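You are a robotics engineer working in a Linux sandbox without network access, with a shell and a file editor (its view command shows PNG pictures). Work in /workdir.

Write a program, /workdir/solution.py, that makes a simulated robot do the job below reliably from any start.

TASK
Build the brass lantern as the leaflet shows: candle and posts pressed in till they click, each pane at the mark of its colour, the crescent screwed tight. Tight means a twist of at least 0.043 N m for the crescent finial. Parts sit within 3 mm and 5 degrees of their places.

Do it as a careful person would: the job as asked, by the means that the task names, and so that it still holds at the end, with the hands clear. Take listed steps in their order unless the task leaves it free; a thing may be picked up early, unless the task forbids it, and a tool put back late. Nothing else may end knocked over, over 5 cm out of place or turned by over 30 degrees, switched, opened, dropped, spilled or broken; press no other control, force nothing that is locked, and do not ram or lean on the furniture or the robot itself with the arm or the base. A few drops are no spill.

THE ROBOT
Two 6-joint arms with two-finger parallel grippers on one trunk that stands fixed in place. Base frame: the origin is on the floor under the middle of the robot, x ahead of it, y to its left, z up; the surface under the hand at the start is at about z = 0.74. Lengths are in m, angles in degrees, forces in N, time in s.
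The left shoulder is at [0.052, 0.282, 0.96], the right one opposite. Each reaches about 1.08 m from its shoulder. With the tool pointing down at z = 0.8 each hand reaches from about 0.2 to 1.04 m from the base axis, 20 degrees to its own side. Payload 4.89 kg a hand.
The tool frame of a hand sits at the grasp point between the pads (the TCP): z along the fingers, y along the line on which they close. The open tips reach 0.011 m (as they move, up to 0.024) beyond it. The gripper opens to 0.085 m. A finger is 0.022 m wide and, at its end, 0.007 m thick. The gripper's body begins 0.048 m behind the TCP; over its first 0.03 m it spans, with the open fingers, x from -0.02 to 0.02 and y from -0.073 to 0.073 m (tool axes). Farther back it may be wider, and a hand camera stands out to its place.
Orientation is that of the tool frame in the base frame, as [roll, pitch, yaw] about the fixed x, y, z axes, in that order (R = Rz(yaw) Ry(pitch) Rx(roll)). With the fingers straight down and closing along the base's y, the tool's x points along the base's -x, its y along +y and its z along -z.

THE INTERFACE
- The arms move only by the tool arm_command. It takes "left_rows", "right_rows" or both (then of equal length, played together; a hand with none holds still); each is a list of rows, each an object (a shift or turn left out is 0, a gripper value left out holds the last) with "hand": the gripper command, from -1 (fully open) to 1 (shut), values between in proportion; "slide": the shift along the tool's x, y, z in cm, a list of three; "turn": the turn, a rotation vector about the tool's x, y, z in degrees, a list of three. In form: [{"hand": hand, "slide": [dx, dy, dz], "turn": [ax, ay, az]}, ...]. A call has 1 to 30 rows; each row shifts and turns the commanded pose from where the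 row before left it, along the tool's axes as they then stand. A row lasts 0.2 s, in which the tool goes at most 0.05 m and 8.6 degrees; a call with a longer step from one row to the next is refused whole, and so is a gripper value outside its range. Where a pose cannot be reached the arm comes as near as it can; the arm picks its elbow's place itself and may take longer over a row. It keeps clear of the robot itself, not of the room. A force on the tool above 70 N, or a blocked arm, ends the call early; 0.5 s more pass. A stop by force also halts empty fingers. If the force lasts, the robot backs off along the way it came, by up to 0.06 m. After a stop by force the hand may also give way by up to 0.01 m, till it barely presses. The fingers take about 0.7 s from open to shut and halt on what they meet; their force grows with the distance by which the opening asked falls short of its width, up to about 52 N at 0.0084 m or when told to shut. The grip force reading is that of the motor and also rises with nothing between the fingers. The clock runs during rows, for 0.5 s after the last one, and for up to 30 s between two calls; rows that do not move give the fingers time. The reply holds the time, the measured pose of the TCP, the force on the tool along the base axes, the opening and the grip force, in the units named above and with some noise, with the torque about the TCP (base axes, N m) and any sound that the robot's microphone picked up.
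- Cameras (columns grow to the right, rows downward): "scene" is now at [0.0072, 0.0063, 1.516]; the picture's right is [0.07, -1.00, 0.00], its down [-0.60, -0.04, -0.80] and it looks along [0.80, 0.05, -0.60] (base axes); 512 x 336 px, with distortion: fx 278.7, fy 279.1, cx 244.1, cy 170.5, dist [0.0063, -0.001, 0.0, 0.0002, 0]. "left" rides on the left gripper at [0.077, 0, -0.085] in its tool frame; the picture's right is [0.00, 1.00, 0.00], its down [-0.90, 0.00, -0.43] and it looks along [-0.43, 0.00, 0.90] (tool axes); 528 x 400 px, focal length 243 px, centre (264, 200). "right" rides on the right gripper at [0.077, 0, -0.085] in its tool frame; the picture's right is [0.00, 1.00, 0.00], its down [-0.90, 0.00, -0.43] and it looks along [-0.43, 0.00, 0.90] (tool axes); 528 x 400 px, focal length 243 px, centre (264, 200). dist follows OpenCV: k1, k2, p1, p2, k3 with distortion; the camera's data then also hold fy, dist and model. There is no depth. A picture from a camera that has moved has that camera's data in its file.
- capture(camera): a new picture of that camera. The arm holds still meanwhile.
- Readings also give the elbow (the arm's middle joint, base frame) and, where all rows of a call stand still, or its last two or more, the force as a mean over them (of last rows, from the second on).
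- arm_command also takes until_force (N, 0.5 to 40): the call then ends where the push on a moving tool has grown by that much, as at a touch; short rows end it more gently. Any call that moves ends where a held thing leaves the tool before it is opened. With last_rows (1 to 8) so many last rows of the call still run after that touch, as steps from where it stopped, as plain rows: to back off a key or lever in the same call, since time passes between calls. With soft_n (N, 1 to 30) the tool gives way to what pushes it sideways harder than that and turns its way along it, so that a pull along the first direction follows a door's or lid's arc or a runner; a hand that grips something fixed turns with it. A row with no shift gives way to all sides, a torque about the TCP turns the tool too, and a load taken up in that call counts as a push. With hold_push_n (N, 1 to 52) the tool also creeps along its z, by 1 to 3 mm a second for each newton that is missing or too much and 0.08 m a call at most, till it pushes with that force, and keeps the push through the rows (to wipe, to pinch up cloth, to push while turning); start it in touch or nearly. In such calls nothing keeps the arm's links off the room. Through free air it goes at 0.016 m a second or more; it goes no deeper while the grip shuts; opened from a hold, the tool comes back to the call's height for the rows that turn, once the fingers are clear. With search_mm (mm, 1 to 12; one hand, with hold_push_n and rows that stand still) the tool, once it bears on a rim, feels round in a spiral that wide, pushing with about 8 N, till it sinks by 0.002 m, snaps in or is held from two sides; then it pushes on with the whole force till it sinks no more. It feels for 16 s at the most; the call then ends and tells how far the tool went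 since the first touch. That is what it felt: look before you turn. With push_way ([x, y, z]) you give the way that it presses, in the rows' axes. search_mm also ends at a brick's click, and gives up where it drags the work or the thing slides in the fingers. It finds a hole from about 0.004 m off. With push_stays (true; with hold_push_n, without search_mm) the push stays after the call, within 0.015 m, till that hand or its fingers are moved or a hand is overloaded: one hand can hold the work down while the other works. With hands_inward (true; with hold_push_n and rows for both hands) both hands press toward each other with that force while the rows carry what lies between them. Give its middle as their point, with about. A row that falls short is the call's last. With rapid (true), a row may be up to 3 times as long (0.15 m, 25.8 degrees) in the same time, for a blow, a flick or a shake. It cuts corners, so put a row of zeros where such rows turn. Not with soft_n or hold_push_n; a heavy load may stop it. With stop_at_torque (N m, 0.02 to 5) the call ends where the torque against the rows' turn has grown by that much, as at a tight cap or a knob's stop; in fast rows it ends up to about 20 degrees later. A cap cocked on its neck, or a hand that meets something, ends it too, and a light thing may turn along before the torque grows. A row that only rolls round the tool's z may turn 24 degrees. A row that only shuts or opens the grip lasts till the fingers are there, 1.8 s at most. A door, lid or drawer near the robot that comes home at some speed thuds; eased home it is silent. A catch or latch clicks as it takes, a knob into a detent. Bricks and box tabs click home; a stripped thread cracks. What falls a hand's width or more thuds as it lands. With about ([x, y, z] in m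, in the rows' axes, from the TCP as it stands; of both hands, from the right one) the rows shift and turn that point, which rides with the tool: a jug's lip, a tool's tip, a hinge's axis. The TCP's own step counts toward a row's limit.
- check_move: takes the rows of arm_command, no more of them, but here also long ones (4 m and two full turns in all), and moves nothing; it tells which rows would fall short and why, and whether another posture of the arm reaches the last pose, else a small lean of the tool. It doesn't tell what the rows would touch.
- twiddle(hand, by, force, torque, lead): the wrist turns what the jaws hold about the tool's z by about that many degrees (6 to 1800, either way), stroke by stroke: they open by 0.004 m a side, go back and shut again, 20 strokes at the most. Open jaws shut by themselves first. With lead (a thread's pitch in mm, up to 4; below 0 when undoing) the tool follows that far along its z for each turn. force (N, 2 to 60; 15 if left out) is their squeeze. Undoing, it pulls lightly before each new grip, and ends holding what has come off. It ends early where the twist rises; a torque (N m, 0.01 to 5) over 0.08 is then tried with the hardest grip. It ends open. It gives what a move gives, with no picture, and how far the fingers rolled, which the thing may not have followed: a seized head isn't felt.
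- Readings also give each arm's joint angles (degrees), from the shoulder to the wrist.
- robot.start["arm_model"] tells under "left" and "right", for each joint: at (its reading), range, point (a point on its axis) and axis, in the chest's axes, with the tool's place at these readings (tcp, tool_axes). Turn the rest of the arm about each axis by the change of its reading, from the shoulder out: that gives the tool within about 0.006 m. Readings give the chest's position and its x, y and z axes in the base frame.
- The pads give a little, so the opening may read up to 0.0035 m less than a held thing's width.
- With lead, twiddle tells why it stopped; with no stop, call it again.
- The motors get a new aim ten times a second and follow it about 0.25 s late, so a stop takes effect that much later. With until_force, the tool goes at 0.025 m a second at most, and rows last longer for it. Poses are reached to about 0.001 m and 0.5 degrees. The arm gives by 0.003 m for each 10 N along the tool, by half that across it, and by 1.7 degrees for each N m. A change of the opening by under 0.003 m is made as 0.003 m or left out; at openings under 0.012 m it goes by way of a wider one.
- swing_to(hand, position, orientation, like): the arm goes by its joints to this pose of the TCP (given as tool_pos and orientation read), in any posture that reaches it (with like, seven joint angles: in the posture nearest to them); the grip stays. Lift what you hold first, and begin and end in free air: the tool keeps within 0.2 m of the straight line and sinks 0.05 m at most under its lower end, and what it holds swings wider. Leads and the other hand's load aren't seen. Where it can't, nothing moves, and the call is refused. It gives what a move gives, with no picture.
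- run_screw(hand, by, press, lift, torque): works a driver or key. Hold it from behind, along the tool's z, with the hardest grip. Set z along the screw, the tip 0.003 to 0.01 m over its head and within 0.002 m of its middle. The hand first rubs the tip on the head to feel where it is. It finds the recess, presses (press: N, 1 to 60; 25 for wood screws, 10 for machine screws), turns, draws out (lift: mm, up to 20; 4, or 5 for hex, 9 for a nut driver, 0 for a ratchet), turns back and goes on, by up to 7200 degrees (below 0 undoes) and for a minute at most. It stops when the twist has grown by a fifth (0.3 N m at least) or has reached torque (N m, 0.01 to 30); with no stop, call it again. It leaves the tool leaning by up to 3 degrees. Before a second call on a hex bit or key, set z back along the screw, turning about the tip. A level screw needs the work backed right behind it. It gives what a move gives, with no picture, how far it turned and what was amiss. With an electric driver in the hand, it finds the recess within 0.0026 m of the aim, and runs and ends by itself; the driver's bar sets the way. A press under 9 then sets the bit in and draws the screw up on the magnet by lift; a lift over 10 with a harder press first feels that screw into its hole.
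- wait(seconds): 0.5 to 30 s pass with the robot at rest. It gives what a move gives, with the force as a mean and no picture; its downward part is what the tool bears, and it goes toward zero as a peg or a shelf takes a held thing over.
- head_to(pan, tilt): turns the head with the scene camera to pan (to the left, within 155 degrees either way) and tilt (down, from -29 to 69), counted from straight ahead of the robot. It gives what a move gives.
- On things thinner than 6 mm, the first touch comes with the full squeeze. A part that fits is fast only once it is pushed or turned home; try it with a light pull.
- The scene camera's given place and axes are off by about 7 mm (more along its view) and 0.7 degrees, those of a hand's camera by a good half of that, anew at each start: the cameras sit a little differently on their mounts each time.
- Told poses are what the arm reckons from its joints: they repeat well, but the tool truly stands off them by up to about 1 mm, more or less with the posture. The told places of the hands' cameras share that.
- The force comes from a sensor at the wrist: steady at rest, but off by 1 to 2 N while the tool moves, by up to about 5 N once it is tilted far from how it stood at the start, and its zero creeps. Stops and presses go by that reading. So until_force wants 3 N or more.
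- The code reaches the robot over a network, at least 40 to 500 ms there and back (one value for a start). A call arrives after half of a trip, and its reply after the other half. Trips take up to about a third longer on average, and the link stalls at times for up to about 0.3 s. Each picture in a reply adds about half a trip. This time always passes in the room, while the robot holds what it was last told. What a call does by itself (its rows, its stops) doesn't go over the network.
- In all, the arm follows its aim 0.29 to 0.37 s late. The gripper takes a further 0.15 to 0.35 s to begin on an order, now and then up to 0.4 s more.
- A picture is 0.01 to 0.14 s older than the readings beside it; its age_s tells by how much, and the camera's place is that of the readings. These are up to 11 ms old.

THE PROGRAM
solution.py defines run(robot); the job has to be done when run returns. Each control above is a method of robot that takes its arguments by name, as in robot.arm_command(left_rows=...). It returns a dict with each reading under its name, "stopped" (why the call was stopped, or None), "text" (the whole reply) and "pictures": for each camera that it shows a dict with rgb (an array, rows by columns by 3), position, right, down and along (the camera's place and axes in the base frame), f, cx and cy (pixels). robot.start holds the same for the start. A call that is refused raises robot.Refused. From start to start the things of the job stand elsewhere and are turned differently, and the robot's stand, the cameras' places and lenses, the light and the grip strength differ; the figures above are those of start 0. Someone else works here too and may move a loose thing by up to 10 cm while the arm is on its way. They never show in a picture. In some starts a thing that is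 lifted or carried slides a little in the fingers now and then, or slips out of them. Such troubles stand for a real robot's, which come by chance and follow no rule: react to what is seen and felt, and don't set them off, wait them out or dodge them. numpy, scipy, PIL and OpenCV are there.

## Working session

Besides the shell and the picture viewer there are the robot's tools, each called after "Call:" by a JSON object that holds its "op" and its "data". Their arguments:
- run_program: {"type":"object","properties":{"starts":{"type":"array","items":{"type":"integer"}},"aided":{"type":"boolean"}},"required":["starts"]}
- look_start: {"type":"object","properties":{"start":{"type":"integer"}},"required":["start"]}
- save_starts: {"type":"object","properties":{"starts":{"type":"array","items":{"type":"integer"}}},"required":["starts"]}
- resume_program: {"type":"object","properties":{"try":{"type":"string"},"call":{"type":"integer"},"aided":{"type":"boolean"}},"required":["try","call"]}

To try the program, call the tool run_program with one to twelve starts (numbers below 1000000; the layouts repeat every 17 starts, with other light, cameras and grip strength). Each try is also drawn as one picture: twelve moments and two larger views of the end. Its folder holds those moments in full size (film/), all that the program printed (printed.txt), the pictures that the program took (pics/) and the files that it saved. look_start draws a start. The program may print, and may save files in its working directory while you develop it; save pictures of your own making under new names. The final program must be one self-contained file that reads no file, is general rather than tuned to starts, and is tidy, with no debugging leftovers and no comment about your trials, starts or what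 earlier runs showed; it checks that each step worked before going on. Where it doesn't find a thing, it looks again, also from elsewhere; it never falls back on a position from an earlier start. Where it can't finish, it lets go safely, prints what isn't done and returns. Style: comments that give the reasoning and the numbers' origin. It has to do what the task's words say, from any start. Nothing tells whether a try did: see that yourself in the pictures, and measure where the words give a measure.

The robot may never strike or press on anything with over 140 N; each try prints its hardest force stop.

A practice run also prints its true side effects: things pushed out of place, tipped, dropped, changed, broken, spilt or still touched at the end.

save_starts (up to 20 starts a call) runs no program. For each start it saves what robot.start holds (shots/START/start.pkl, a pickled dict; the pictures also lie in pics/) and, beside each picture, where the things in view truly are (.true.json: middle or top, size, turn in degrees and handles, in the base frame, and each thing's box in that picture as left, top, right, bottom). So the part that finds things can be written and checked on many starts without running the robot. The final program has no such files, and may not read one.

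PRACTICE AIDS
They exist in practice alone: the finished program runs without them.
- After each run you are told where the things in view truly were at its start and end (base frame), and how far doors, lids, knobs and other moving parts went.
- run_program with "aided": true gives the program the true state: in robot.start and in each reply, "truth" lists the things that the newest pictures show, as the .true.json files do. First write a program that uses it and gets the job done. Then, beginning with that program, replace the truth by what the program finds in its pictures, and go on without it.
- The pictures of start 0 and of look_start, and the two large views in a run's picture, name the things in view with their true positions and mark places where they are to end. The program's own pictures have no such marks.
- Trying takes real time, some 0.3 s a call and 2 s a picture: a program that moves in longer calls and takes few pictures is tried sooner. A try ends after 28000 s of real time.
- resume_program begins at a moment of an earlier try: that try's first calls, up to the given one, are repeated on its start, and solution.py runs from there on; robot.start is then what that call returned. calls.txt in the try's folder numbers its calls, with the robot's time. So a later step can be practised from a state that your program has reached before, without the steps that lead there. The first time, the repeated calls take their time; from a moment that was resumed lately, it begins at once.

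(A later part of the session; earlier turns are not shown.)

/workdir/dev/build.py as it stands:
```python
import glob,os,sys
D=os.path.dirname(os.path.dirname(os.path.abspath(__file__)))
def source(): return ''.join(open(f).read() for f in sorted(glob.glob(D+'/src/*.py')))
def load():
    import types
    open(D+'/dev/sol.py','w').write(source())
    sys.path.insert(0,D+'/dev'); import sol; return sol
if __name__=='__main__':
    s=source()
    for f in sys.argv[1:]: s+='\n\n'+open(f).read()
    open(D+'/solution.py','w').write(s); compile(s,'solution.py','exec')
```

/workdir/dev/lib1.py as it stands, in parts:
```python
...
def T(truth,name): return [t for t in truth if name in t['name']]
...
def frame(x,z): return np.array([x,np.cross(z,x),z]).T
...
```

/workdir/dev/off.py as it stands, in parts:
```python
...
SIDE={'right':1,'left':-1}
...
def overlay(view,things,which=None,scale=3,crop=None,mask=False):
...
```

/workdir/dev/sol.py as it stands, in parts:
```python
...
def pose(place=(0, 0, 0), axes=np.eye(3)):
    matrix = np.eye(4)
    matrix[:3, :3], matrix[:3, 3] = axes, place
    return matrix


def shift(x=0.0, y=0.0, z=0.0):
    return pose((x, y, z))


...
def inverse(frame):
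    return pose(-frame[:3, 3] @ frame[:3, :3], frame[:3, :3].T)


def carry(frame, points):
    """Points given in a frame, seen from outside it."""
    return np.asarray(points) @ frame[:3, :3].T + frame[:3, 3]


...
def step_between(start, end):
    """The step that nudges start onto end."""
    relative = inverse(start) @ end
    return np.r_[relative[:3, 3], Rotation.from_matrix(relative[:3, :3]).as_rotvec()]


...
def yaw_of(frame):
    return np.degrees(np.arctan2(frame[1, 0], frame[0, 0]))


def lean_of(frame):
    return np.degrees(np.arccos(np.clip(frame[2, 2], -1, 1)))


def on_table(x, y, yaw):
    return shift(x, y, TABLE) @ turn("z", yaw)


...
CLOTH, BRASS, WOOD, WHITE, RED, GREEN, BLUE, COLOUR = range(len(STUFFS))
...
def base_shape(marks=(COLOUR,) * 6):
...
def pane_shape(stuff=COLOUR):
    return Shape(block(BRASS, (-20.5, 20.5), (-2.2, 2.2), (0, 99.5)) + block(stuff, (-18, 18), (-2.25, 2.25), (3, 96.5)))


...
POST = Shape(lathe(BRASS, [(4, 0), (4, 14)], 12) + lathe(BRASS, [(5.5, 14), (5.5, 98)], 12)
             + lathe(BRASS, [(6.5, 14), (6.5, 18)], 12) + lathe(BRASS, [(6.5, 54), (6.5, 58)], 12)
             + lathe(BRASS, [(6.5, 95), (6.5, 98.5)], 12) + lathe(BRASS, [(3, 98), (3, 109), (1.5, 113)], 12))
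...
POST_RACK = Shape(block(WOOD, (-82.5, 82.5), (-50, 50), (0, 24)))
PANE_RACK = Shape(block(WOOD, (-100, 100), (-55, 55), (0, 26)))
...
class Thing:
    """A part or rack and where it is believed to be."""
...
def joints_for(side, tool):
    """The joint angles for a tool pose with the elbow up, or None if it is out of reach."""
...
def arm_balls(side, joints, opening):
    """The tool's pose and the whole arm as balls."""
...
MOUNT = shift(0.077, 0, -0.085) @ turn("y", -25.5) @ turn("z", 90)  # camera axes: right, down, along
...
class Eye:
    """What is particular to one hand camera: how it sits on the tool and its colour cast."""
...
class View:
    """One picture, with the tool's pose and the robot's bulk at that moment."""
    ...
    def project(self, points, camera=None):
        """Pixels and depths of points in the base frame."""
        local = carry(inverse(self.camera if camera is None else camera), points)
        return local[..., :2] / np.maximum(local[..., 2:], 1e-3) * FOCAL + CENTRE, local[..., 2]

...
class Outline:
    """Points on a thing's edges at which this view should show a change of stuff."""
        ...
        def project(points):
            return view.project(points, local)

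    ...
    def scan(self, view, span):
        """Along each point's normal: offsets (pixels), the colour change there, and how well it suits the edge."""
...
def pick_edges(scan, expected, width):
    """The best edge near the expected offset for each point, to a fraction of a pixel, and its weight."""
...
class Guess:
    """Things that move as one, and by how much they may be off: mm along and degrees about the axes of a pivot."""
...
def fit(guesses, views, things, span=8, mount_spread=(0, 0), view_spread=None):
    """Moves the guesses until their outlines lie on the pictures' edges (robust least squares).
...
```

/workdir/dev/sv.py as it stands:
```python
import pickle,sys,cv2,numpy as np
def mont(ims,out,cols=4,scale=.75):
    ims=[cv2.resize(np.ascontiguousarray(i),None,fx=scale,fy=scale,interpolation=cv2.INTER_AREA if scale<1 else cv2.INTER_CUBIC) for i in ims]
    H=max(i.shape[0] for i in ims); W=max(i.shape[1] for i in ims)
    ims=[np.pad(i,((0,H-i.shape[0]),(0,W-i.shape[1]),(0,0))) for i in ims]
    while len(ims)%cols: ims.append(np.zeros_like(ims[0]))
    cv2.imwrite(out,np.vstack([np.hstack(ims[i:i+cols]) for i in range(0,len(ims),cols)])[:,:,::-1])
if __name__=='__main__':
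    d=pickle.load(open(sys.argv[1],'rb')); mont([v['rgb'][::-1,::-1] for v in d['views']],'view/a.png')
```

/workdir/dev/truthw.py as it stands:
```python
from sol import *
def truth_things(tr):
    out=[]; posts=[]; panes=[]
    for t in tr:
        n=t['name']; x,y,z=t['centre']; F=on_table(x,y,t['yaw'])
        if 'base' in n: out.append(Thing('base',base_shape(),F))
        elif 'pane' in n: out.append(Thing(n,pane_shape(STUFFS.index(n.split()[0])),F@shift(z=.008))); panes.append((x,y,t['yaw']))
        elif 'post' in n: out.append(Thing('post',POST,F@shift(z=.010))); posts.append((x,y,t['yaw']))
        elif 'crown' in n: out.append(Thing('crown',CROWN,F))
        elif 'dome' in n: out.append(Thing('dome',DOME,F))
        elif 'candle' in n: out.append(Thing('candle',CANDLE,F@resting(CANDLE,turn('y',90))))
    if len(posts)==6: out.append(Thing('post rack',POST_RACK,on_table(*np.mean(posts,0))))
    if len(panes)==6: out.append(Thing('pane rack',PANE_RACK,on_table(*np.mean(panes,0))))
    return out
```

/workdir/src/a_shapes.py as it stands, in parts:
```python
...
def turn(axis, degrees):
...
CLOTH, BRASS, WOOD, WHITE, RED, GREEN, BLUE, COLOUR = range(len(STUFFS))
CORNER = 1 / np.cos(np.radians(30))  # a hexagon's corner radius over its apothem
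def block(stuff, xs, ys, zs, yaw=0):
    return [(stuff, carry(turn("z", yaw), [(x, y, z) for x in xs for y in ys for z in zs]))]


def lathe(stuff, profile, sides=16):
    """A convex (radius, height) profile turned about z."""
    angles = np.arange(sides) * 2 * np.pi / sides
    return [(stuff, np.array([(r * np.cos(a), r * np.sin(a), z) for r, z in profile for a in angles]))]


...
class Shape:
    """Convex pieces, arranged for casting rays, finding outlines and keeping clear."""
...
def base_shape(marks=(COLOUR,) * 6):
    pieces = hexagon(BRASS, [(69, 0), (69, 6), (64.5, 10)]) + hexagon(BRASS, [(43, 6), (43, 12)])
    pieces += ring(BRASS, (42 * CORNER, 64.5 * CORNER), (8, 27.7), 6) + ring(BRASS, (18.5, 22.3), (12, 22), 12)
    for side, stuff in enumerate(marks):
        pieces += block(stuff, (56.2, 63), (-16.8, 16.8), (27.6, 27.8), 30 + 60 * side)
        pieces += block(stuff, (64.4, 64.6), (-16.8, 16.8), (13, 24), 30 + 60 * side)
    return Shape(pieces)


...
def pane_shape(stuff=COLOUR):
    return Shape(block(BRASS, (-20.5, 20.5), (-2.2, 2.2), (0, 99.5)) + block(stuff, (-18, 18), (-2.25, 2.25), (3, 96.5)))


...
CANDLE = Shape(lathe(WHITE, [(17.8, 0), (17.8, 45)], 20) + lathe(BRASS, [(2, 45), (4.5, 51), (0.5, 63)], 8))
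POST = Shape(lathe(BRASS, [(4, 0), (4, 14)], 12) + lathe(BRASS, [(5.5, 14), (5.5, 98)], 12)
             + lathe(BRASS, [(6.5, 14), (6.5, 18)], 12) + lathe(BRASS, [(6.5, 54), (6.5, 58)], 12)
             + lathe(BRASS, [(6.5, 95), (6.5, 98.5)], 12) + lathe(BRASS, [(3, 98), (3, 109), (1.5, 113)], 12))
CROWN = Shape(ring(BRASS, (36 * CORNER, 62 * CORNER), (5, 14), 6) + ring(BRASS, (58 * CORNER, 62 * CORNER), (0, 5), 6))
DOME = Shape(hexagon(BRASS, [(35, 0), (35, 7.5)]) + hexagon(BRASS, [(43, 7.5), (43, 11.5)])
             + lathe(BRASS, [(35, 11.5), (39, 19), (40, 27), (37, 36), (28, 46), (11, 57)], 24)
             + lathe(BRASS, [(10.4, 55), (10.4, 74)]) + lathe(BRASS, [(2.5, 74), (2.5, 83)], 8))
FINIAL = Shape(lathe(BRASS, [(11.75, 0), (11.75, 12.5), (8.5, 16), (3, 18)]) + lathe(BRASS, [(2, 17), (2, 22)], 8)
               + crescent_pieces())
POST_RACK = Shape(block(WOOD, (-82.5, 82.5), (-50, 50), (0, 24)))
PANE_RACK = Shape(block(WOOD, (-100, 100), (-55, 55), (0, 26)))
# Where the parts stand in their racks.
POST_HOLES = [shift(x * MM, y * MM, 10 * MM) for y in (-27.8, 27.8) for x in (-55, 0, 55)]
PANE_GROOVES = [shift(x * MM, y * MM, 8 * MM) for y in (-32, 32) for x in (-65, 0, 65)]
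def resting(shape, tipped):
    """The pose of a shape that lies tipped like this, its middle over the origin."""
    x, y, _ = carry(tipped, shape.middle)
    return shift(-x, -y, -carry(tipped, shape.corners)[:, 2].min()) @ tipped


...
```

View /workdir/view/a.png

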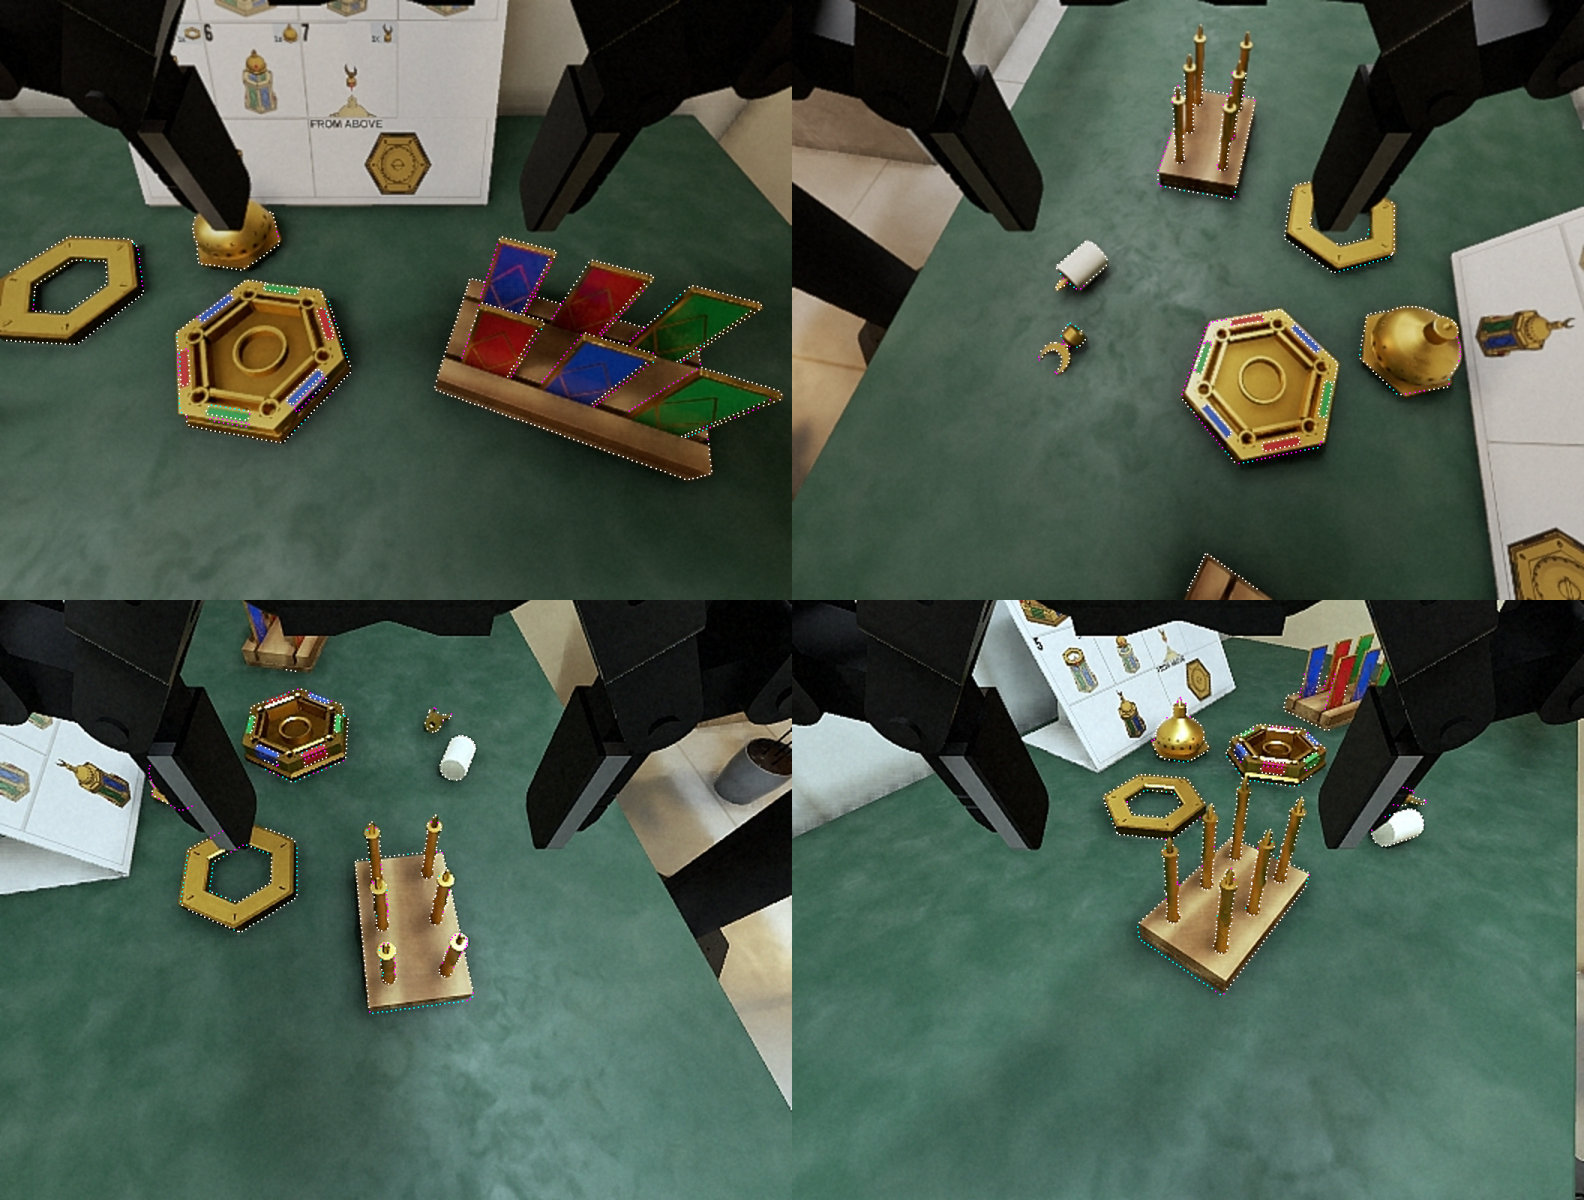

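```bash
cd /workdir/dev; cat >> off.py <<'EOF'
def pkl_view(f,eyes):
    d=pickle.load(open(f,'rb')); h=list(d['pictures'])[0]; rgb=d['pictures'][h]['rgb']; B=[]; T={}
    for k,s in SIDE.items():
        T[k]=pose(d[k+'_tool_pos'],Rotation.from_euler('xyz',d[k+'_orientation'],degrees=True).as_matrix()); B.append(arm_balls(s,joints_for(s,T[k]),d[k+'_width'])[1])
    if h not in eyes: eyes[h]=Eye(rgb)
    v=View(eyes[h],rgb,T[h],np.vstack(B)); v.rgb=rgb; v.tools=T; return v
def resid(views,thing,things,key,minn=6):
    R={}
    for v in views:
        o=Outline(v,v.camera,thing,things)
        if not len(o.points): continue
        off,w=pick_edges(o.scan(v,4),np.zeros(len(o.points)),1.5); d=v.project(carry(thing.frame,o.points))[1]
        for p,a,b,c,i,ou in zip(o.points*1e3,off,w,d,o.inside,o.outside):
            R.setdefault(key(p,i,ou),[]).append((a*c/243*1e3,b))
    for k in sorted(R):
        a=np.array(R[k]); g=a[a[:,1]>.5,0]
        if len(g)>=minn: print('   ',k,'n',len(a),'good',len(g),'out mm %.2f  mad %.2f'%(np.median(g),np.median(abs(g-np.median(g)))))
EOF
cat > t2.py <<'EOF'
from off import *
eyes={}; d='../runs/004_start15/'
V=[pkl_view(f,eyes) for f in sorted(glob.glob(d+'base*.pkl'))]
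base=Thing('base',base_shape((BLUE,GREEN,BLUE,RED,GREEN,RED)[0:0] or (COLOUR,)*6),on_table(.752,-.037,85))
for i in range(2): g=Guess([base],(5,5,0,0,0,4)); fit([g],V,[base],10,(4,.5))
print(g.support,base.frame[:3,3]*1e3,yaw_of(base.frame),[np.r_[step_between(MOUNT,e.mount)[:3]*1e3,np.degrees(step_between(MOUNT,e.mount)[3:])] for e in eyes.values()])
pickle.dump(eyes,open('eyes15.pkl','wb'))
def ap(p): a=np.arctan2(p[1],p[0]); a=(a%(np.pi/3))-np.pi/6; return np.hypot(p[0],p[1])*np.cos(a),abs(np.hypot(p[0],p[1])*np.sin(a))
resid(V,base,[base],lambda p,i,o:(int(i),int(o),'end' if i!=1 and ap(p)[1]>16.7 else (round(ap(p)[0]),round(p[2]))).__repr__(),15)
ims=[overlay(V[i],[base],scale=4,crop=100) for i in (2,12)]
V=[pkl_view(f,eyes) for f in sorted(glob.glob(d+'post*.pkl'))]
W=truth_things(pickle.load(open(d+'post_left0.pkl','rb')).get('truth') or []); 
P=[Thing('post',POST,on_table(x,y,0)@shift(z=.01)) for x,y in[(.763,.35),(.736,.302),(.709,.254),(.812,.322),(.785,.274),(.757,.226)]]; R=Thing('r',POST_RACK,on_table(.7603,.288,-120)); W=P+[R]
gs=[Guess([p],(2,2,0,1,1,0)) for p in P]+[Guess([R],(2,2,0,0,0,2))]; fit(gs,V,W,4); print([round(g.support,2) for g in gs]); print(np.array([carry(inverse(R.frame),p.frame[:3,3])*1e3 for p in P]).T,[round(lean_of(p.frame),1) for p in P])
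resid(V,P[2],W,lambda p,i,o:(int(p[2]//8*8),round(np.hypot(p[0],p[1]))),4)
resid(V,R,W,lambda p,i,o:('x' if abs(p[0])>82.4 else '')+('y' if abs(p[1])>49.9 else '')+('top' if p[2]>23.9 else 'foot' if p[2]<.1 else ''))
ims.append(overlay(V[2],W,scale=4,crop=100))
V=[pkl_view(f,eyes) for f in sorted(glob.glob(d+'pane*.pkl'))]
P=[Thing('pane',pane_shape(c),on_table(x,y,-58)@shift(z=.008)) for x,y,c in[(.706,-.225,RED),(.828,-.302,GREEN),(.74,-.281,BLUE),(.794,-.247,RED),(.774,-.336,GREEN),(.76,-.192,BLUE)]]; R=Thing('r',PANE_RACK,on_table(.767,-.264,-58)); W=P+[R]
gs=[Guess([p],(2,2,0,1,1,2)) for p in P]+[Guess([R],(2,2,0,0,0,2))]; fit(gs,V,W,4); print([round(g.support,2) for g in gs]); print(np.array([carry(inverse(R.frame),p.frame[:3,3])*1e3 for p in P]).T,[round(lean_of(p.frame),1) for p in P])
resid(V,P[2],W,lambda p,i,o:(int(i),'top' if p[2]>96.4 else 'side'),4)
resid(V,R,W,lambda p,i,o:('x' if abs(p[0])>99.9 else '')+('y' if abs(p[1])>54.9 else '')+('top' if p[2]>25.9 else 'foot' if p[2]<.1 else ''))
ims.append(overlay(V[2],W,scale=4,crop=100))
mont(ims,'../view/a.png',2,1)
EOF
python t2.py
```

```text
0.8033673550248427 [752.45 -37.04 740.  ] 85.66178764747976 [array([ 3.09, -1.23, -4.8 ,  0.22, -0.18,  0.08]), array([ 4.31,  1.72,  2.81,  0.63,  0.01, -0.05])]
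    (1, 0, (64, 28)) n 1286 good 993 out mm 0.35  mad 0.21
    (1, 0, (65, 28)) n 254 good 197 out mm 0.32  mad 0.19
    (1, 0, (69, 0)) n 747 good 555 out mm -0.58  mad 0.21
    (1, 0, (69, 6)) n 842 good 604 out mm -0.45  mad 0.37
    (7, 0, (63, 28)) n 617 good 614 out mm -0.10  mad 0.29
    (7, 1, 'end') n 662 good 603 out mm 0.03  mad 0.20
    (7, 1, (56, 28)) n 1445 good 1431 out mm -0.09  mad 0.25
    (7, 1, (63, 28)) n 826 good 817 out mm 0.13  mad 0.22
    (7, 1, (64, 24)) n 285 good 197 out mm 0.01  mad 0.27
    (7, 1, (65, 13)) n 276 good 174 out mm 0.20  mad 0.80
[np.float64(0.69), np.float64(0.55), np.float64(0.57), np.float64(0.77), np.float64(0.73), np.float64(0.67), np.float64(0.76)]
[[-53.32   1.99  57.5  -52.92   1.86  57.36]
 [-28.31 -28.13 -27.95  27.82  27.84  28.12]
 [ 10.    10.    10.    10.    10.    10.  ]] [np.float64(0.7), np.float64(0.6), np.float64(0.6), np.float64(0.5), np.float64(0.4), np.float64(0.4)]
    (8, 6) n 25 good 19 out mm 0.56  mad 0.33
    (16, 6) n 17 good 5 out mm -0.54  mad 0.13
    (24, 6) n 10 good 5 out mm -0.31  mad 0.32
    (32, 6) n 12 good 8 out mm -0.26  mad 0.31
    (40, 6) n 11 good 6 out mm -0.10  mad 0.27
    (48, 6) n 19 good 15 out mm -0.10  mad 0.37
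    (56, 6) n 22 good 10 out mm -0.27  mad 0.18
    (64, 6) n 12 good 7 out mm -0.16  mad 0.25
    (72, 6) n 12 good 10 out mm -0.36  mad 0.11
    (80, 6) n 12 good 8 out mm -0.47  mad 0.13
    (88, 6) n 23 good 20 out mm 0.07  mad 0.17
    (96, 6) n 36 good 27 out mm 0.40  mad 0.23
    (104, 2) n 4 good 4 out mm -0.58  mad 0.04
    (104, 3) n 10 good 7 out mm -0.35  mad 0.16
    xfoot n 60 good 60 out mm -2.41  mad 1.47
    xtop n 161 good 111 out mm -0.69  mad 1.01
    xy n 27 good 19 out mm -0.69  mad 0.19
    yfoot n 148 good 146 out mm 0.17  mad 0.09
    ytop n 245 good 234 out mm -0.12  mad 0.56
[np.float64(0.59), np.float64(0.48), np.float64(0.53), np.float64(0.68), np.float64(0.5), np.float64(0.54), np.float64(0.89)]
[[-64.93  65.62   0.08   0.08  65.8  -65.04]
 [-32.72  31.65 -31.99  30.5  -31.75  31.93]
 [  8.     8.     8.     8.01   8.     8.  ]] [np.float64(0.7), np.float64(0.5), np.float64(0.2), np.float64(0.9), np.float64(0.5), np.float64(0.2)]
    (1, 'side') n 110 good 69 out mm -0.17  mad 0.28
    (1, 'top') n 104 good 84 out mm -0.37  mad 0.14
    (6, 'side') n 95 good 25 out mm -0.57  mad 0.04
    xtop n 251 good 205 out mm -0.25  mad 0.27
    xy n 25 good 25 out mm -0.26  mad 0.18
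    yfoot n 193 good 193 out mm 0.12  mad 0.11
    ytop n 206 good 202 out mm -0.04  mad 0.38
```

View /workdir/view/a.png

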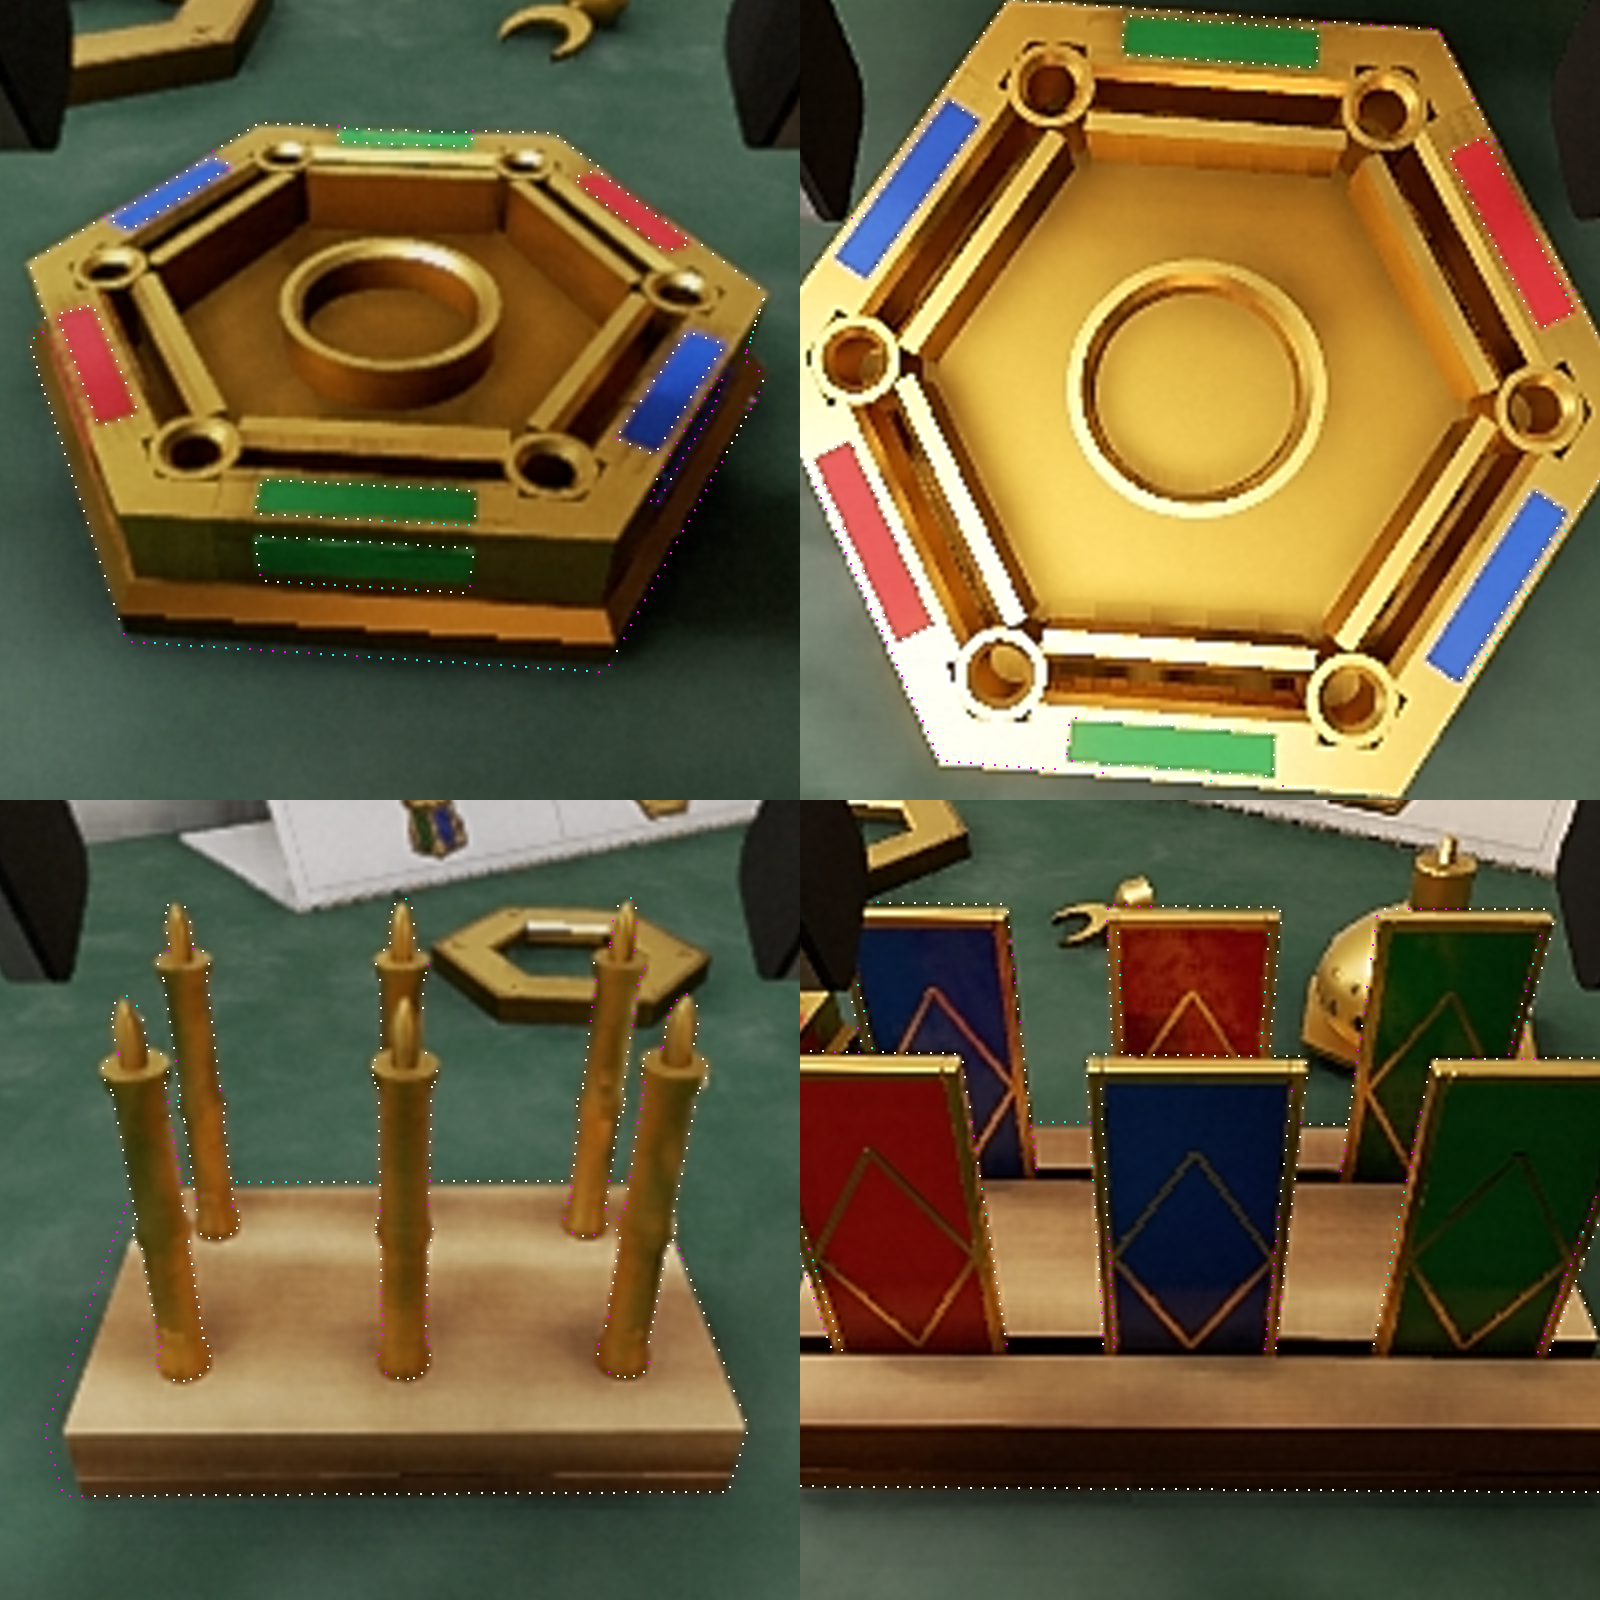

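```bash
cd /workdir; python - <<'EOF'
s=open('src/a_shapes.py').read()
s=s.replace("[(69, 0), (69, 6), (64.5, 10)]","[(68.6, 0), (68.6, 4.5), (64.8, 10)]").replace("64.5 * CORNER), (8, 27.7)","64.8 * CORNER), (8, 27.7)")
s=s.replace("(56.2, 63), (-16.8","(56.3, 63.1), (-16.8").replace("(64.4, 64.6), (-16.8, 16.8), (13, 24)","(64.7, 64.9), (-16.8, 16.8), (14, 24)")
s=s.replace("(-20.5, 20.5), (-2.2, 2.2), (0, 99.5)) + block(stuff, (-18, 18), (-2.25, 2.25), (3, 96.5))","(-20.4, 20.4), (-2.2, 2.2), (0, 99.1)) + block(stuff, (-17.4, 17.4), (-2.25, 2.25), (3, 96))")
a=s.index("POST = Shape"); b=s.index("CROWN = Shape")
s=s[:a]+'''POST = Shape(lathe(BRASS, [(4, 0), (4, 14)], 12) + lathe(BRASS, [(5.3, 14), (5.3, 98)], 12)
             + lathe(BRASS, [(6.7, 14), (6.7, 16), (5.3, 19)], 12) + lathe(BRASS, [(5.3, 51), (6.4, 56), (5.3, 61)], 12)
             + lathe(BRASS, [(5.3, 93), (6.8, 96), (6.8, 98.5)], 12) + lathe(BRASS, [(2.9, 98), (2.9, 106), (0.7, 113)], 12))
'''+s[b:]
s=s.replace("(-82.5, 82.5), (-50, 50), (0, 24)","(-80, 80), (-50, 50), (0, 23.5)").replace("(-27.8, 27.8)","(-28, 28)")
open('src/a_shapes.py','w').write(s)
EOF
cd dev; cat > t3.py <<'EOF'
from off import *
eyes={}; d='../runs/004_start15/'
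V=[pkl_view(f,eyes) for f in sorted(glob.glob(d+'base*.pkl'))]
base=Thing('base',base_shape(),on_table(.752,-.037,85))
for i in range(2): g=Guess([base],(5,5,0,0,0,4)); fit([g],V,[base],10,(4,.5))
print(g.support,base.frame[:3,3]*1e3,yaw_of(base.frame),[np.r_[step_between(MOUNT,e.mount)[:3]*1e3,np.degrees(step_between(MOUNT,e.mount)[3:])] for e in eyes.values()])
pickle.dump(eyes,open('eyes15.pkl','wb')); ims=[]
rz=lambda p,i,o:(int(round(p[2]/3)*3),round(np.hypot(p[0],p[1])/3)*3)
V=[pkl_view(f,eyes) for f in sorted(glob.glob(d+'candle*.pkl'))]
c=Thing('c',CANDLE,on_table(.716,.123,101)@resting(CANDLE,turn('y',90))); g=Guess([c],(4,4,0,0,0,5)); fit([g],V,[c],8); print('candle',g.support,c.middle*1e3)
resid(V,c,[c],lambda p,i,o:(int(i),'foot' if p[2]<.1 else 'top' if abs(p[2]-45)<.1 else 'side' if p[2]<45 else str(int(p[2]//5*5))),4); ims.append(overlay(V[1],[c],scale=6,crop=44))
d='../runs/009_start15/'
V=[pkl_view(f,eyes) for f in sorted(glob.glob(d+'cres*.pkl'))+['../runs/011_start15/fin_pre.pkl']]
c=Thing('c',FINIAL,on_table(.949,-.106,44)@resting(FINIAL,turn('x',-105))); g=Guess([c],(4,4,1,3,3,5)); fit([g],V,[c],8); print('finial',g.support,c.middle*1e3,lean_of(c.frame))
ims+=[overlay(V[i],[c],scale=8,crop=33) for i in (1,3)]
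V=[pkl_view(f,eyes) for f in ['../runs/011_start15/st_%s.pkl'%n for n in('side0','side1','top')]+[d+'cres0.pkl']]
dome=Thing('d',DOME,on_table(.7537,-.036,-94)@shift(z=.1145)); cr=Thing('cr',CROWN,on_table(.753,-.037,85)@shift(z=.108)); f=Thing('f',FINIAL,V[0].tools['left']@shift(z=.045)@turn('x',180)); base.frame=on_table(.753,-.037,85.3)
W=[dome,cr,f,base]; gs=[Guess([dome],(2,2,1,0,0,3)),Guess([cr],(2,2,1,0,0,2)),Guess([f],(2,2,2,2,2,2)),Guess([base],(2,2,0,0,0,2))]; fit(gs,V[:3],W,5); print([round(g.support,2) for g in gs],[t.frame[:3,3]*1e3 for t in W],yaw_of(dome.frame))
resid(V[:3],dome,W,rz,4); print('crown'); resid(V[:3],cr,W,lambda p,i,o:round(p[2]/4)*4,4);print('finial'); resid(V[:3],f,W,rz,3)
ims+=[overlay(V[1],W,[dome,f],scale=3,crop=88),overlay(V[2],W,scale=3,crop=88)]
V=[pkl_view(f,eyes) for f in ['../runs/008_start15/crown_pre.pkl',d+'dome_pre.pkl']]
cr=Thing('cr',CROWN,on_table(.956,.071,174)); g=Guess([cr],(3,3,0,0,0,2)); fit([g],V[:1],[cr],5); print(g.support,cr.middle*1e3); resid(V[:1],cr,[cr],rz,5)
ims.append(overlay(V[0],[cr],scale=3,crop=88))
mont(ims,'../view/a.png',3,1)
EOF
python t3.py
```

```text
0.8180456551807305 [752.45 -37.03 740.  ] 85.63054439425787 [array([ 3.4 , -2.86, -4.58, -0.2 , -0.27,  0.09]), array([ 4.65,  0.96,  2.63,  0.42, -0.09, -0.04])]
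candle 0.7281350223700853 [715.88 123.47 757.8 ]
    (1, '45') n 13 good 4 out mm 0.22  mad 0.23
    (1, '50') n 22 good 11 out mm 0.22  mad 0.26
    (1, '55') n 19 good 13 out mm 0.51  mad 0.09
    (1, '60') n 16 good 16 out mm 0.20  mad 0.20
    (3, 'foot') n 77 good 73 out mm 0.10  mad 0.16
    (3, 'side') n 171 good 113 out mm 0.35  mad 0.19
    (3, 'top') n 67 good 65 out mm 0.10  mad 0.17
finial 0.702607042172042 [ 949.77 -105.67  747.86] 101.87838877489457
[np.float64(0.67), np.float64(0.87), np.float64(0.45), np.float64(0.38)] [array([753.41, -35.73, 853.22]), array([753.66, -36.33, 848.15]), array([753.31, -37.4 , 953.24]), array([754.37, -37.08, 740.  ])] -94.24722070297013
    (36, 36) n 15 good 15 out mm 0.29  mad 0.35
    (45, 27) n 6 good 5 out mm -0.35  mad 0.27
    (45, 30) n 4 good 4 out mm -0.05  mad 0.16
    (51, 21) n 4 good 4 out mm -0.71  mad 0.16
    (60, 9) n 5 good 5 out mm 0.18  mad 0.31
    (63, 9) n 4 good 4 out mm -0.04  mad 0.26
    (66, 9) n 7 good 7 out mm -0.23  mad 0.14
    (69, 9) n 5 good 5 out mm 0.10  mad 0.25
crown
    0 n 69 good 46 out mm -0.13  mad 0.10
    4 n 11 good 11 out mm -0.08  mad 0.26
    8 n 17 good 17 out mm -0.19  mad 0.25
    12 n 14 good 14 out mm -0.07  mad 0.29
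    16 n 192 good 191 out mm 0.03  mad 0.24
finial
    (0, 12) n 23 good 15 out mm -0.07  mad 0.13
    (6, 12) n 7 good 6 out mm -0.06  mad 0.12
    (9, 12) n 4 good 3 out mm -0.12  mad 0.24
    (30, 15) n 4 good 4 out mm 0.26  mad 0.07
    (36, 15) n 6 good 5 out mm -0.24  mad 0.12
0.8165893541153435 [956.46  71.77 747.  ]
    (0, 63) n 39 good 39 out mm 0.24  mad 0.05
    (0, 66) n 22 good 22 out mm 0.24  mad 0.08
    (0, 69) n 16 good 16 out mm 0.28  mad 0.15
    (0, 72) n 8 good 8 out mm 0.08  mad 0.13
    (6, 36) n 25 good 22 out mm 0.87  mad 0.11
    (6, 39) n 17 good 14 out mm 0.86  mad 0.16
    (6, 72) n 6 good 6 out mm -0.21  mad 0.24
    (9, 72) n 5 good 5 out mm 0.03  mad 0.05
    (12, 72) n 7 good 7 out mm 0.20  mad 0.10
    (15, 36) n 31 good 31 out mm -0.99  mad 0.28
    (15, 39) n 16 good 15 out mm -1.21  mad 0.08
    (15, 63) n 54 good 54 out mm -0.15  mad 0.44
    (15, 66) n 24 good 24 out mm -0.11  mad 0.30
    (15, 69) n 15 good 15 out mm -0.11  mad 0.16
    (15, 72) n 6 good 6 out mm -0.23  mad 0.13
```

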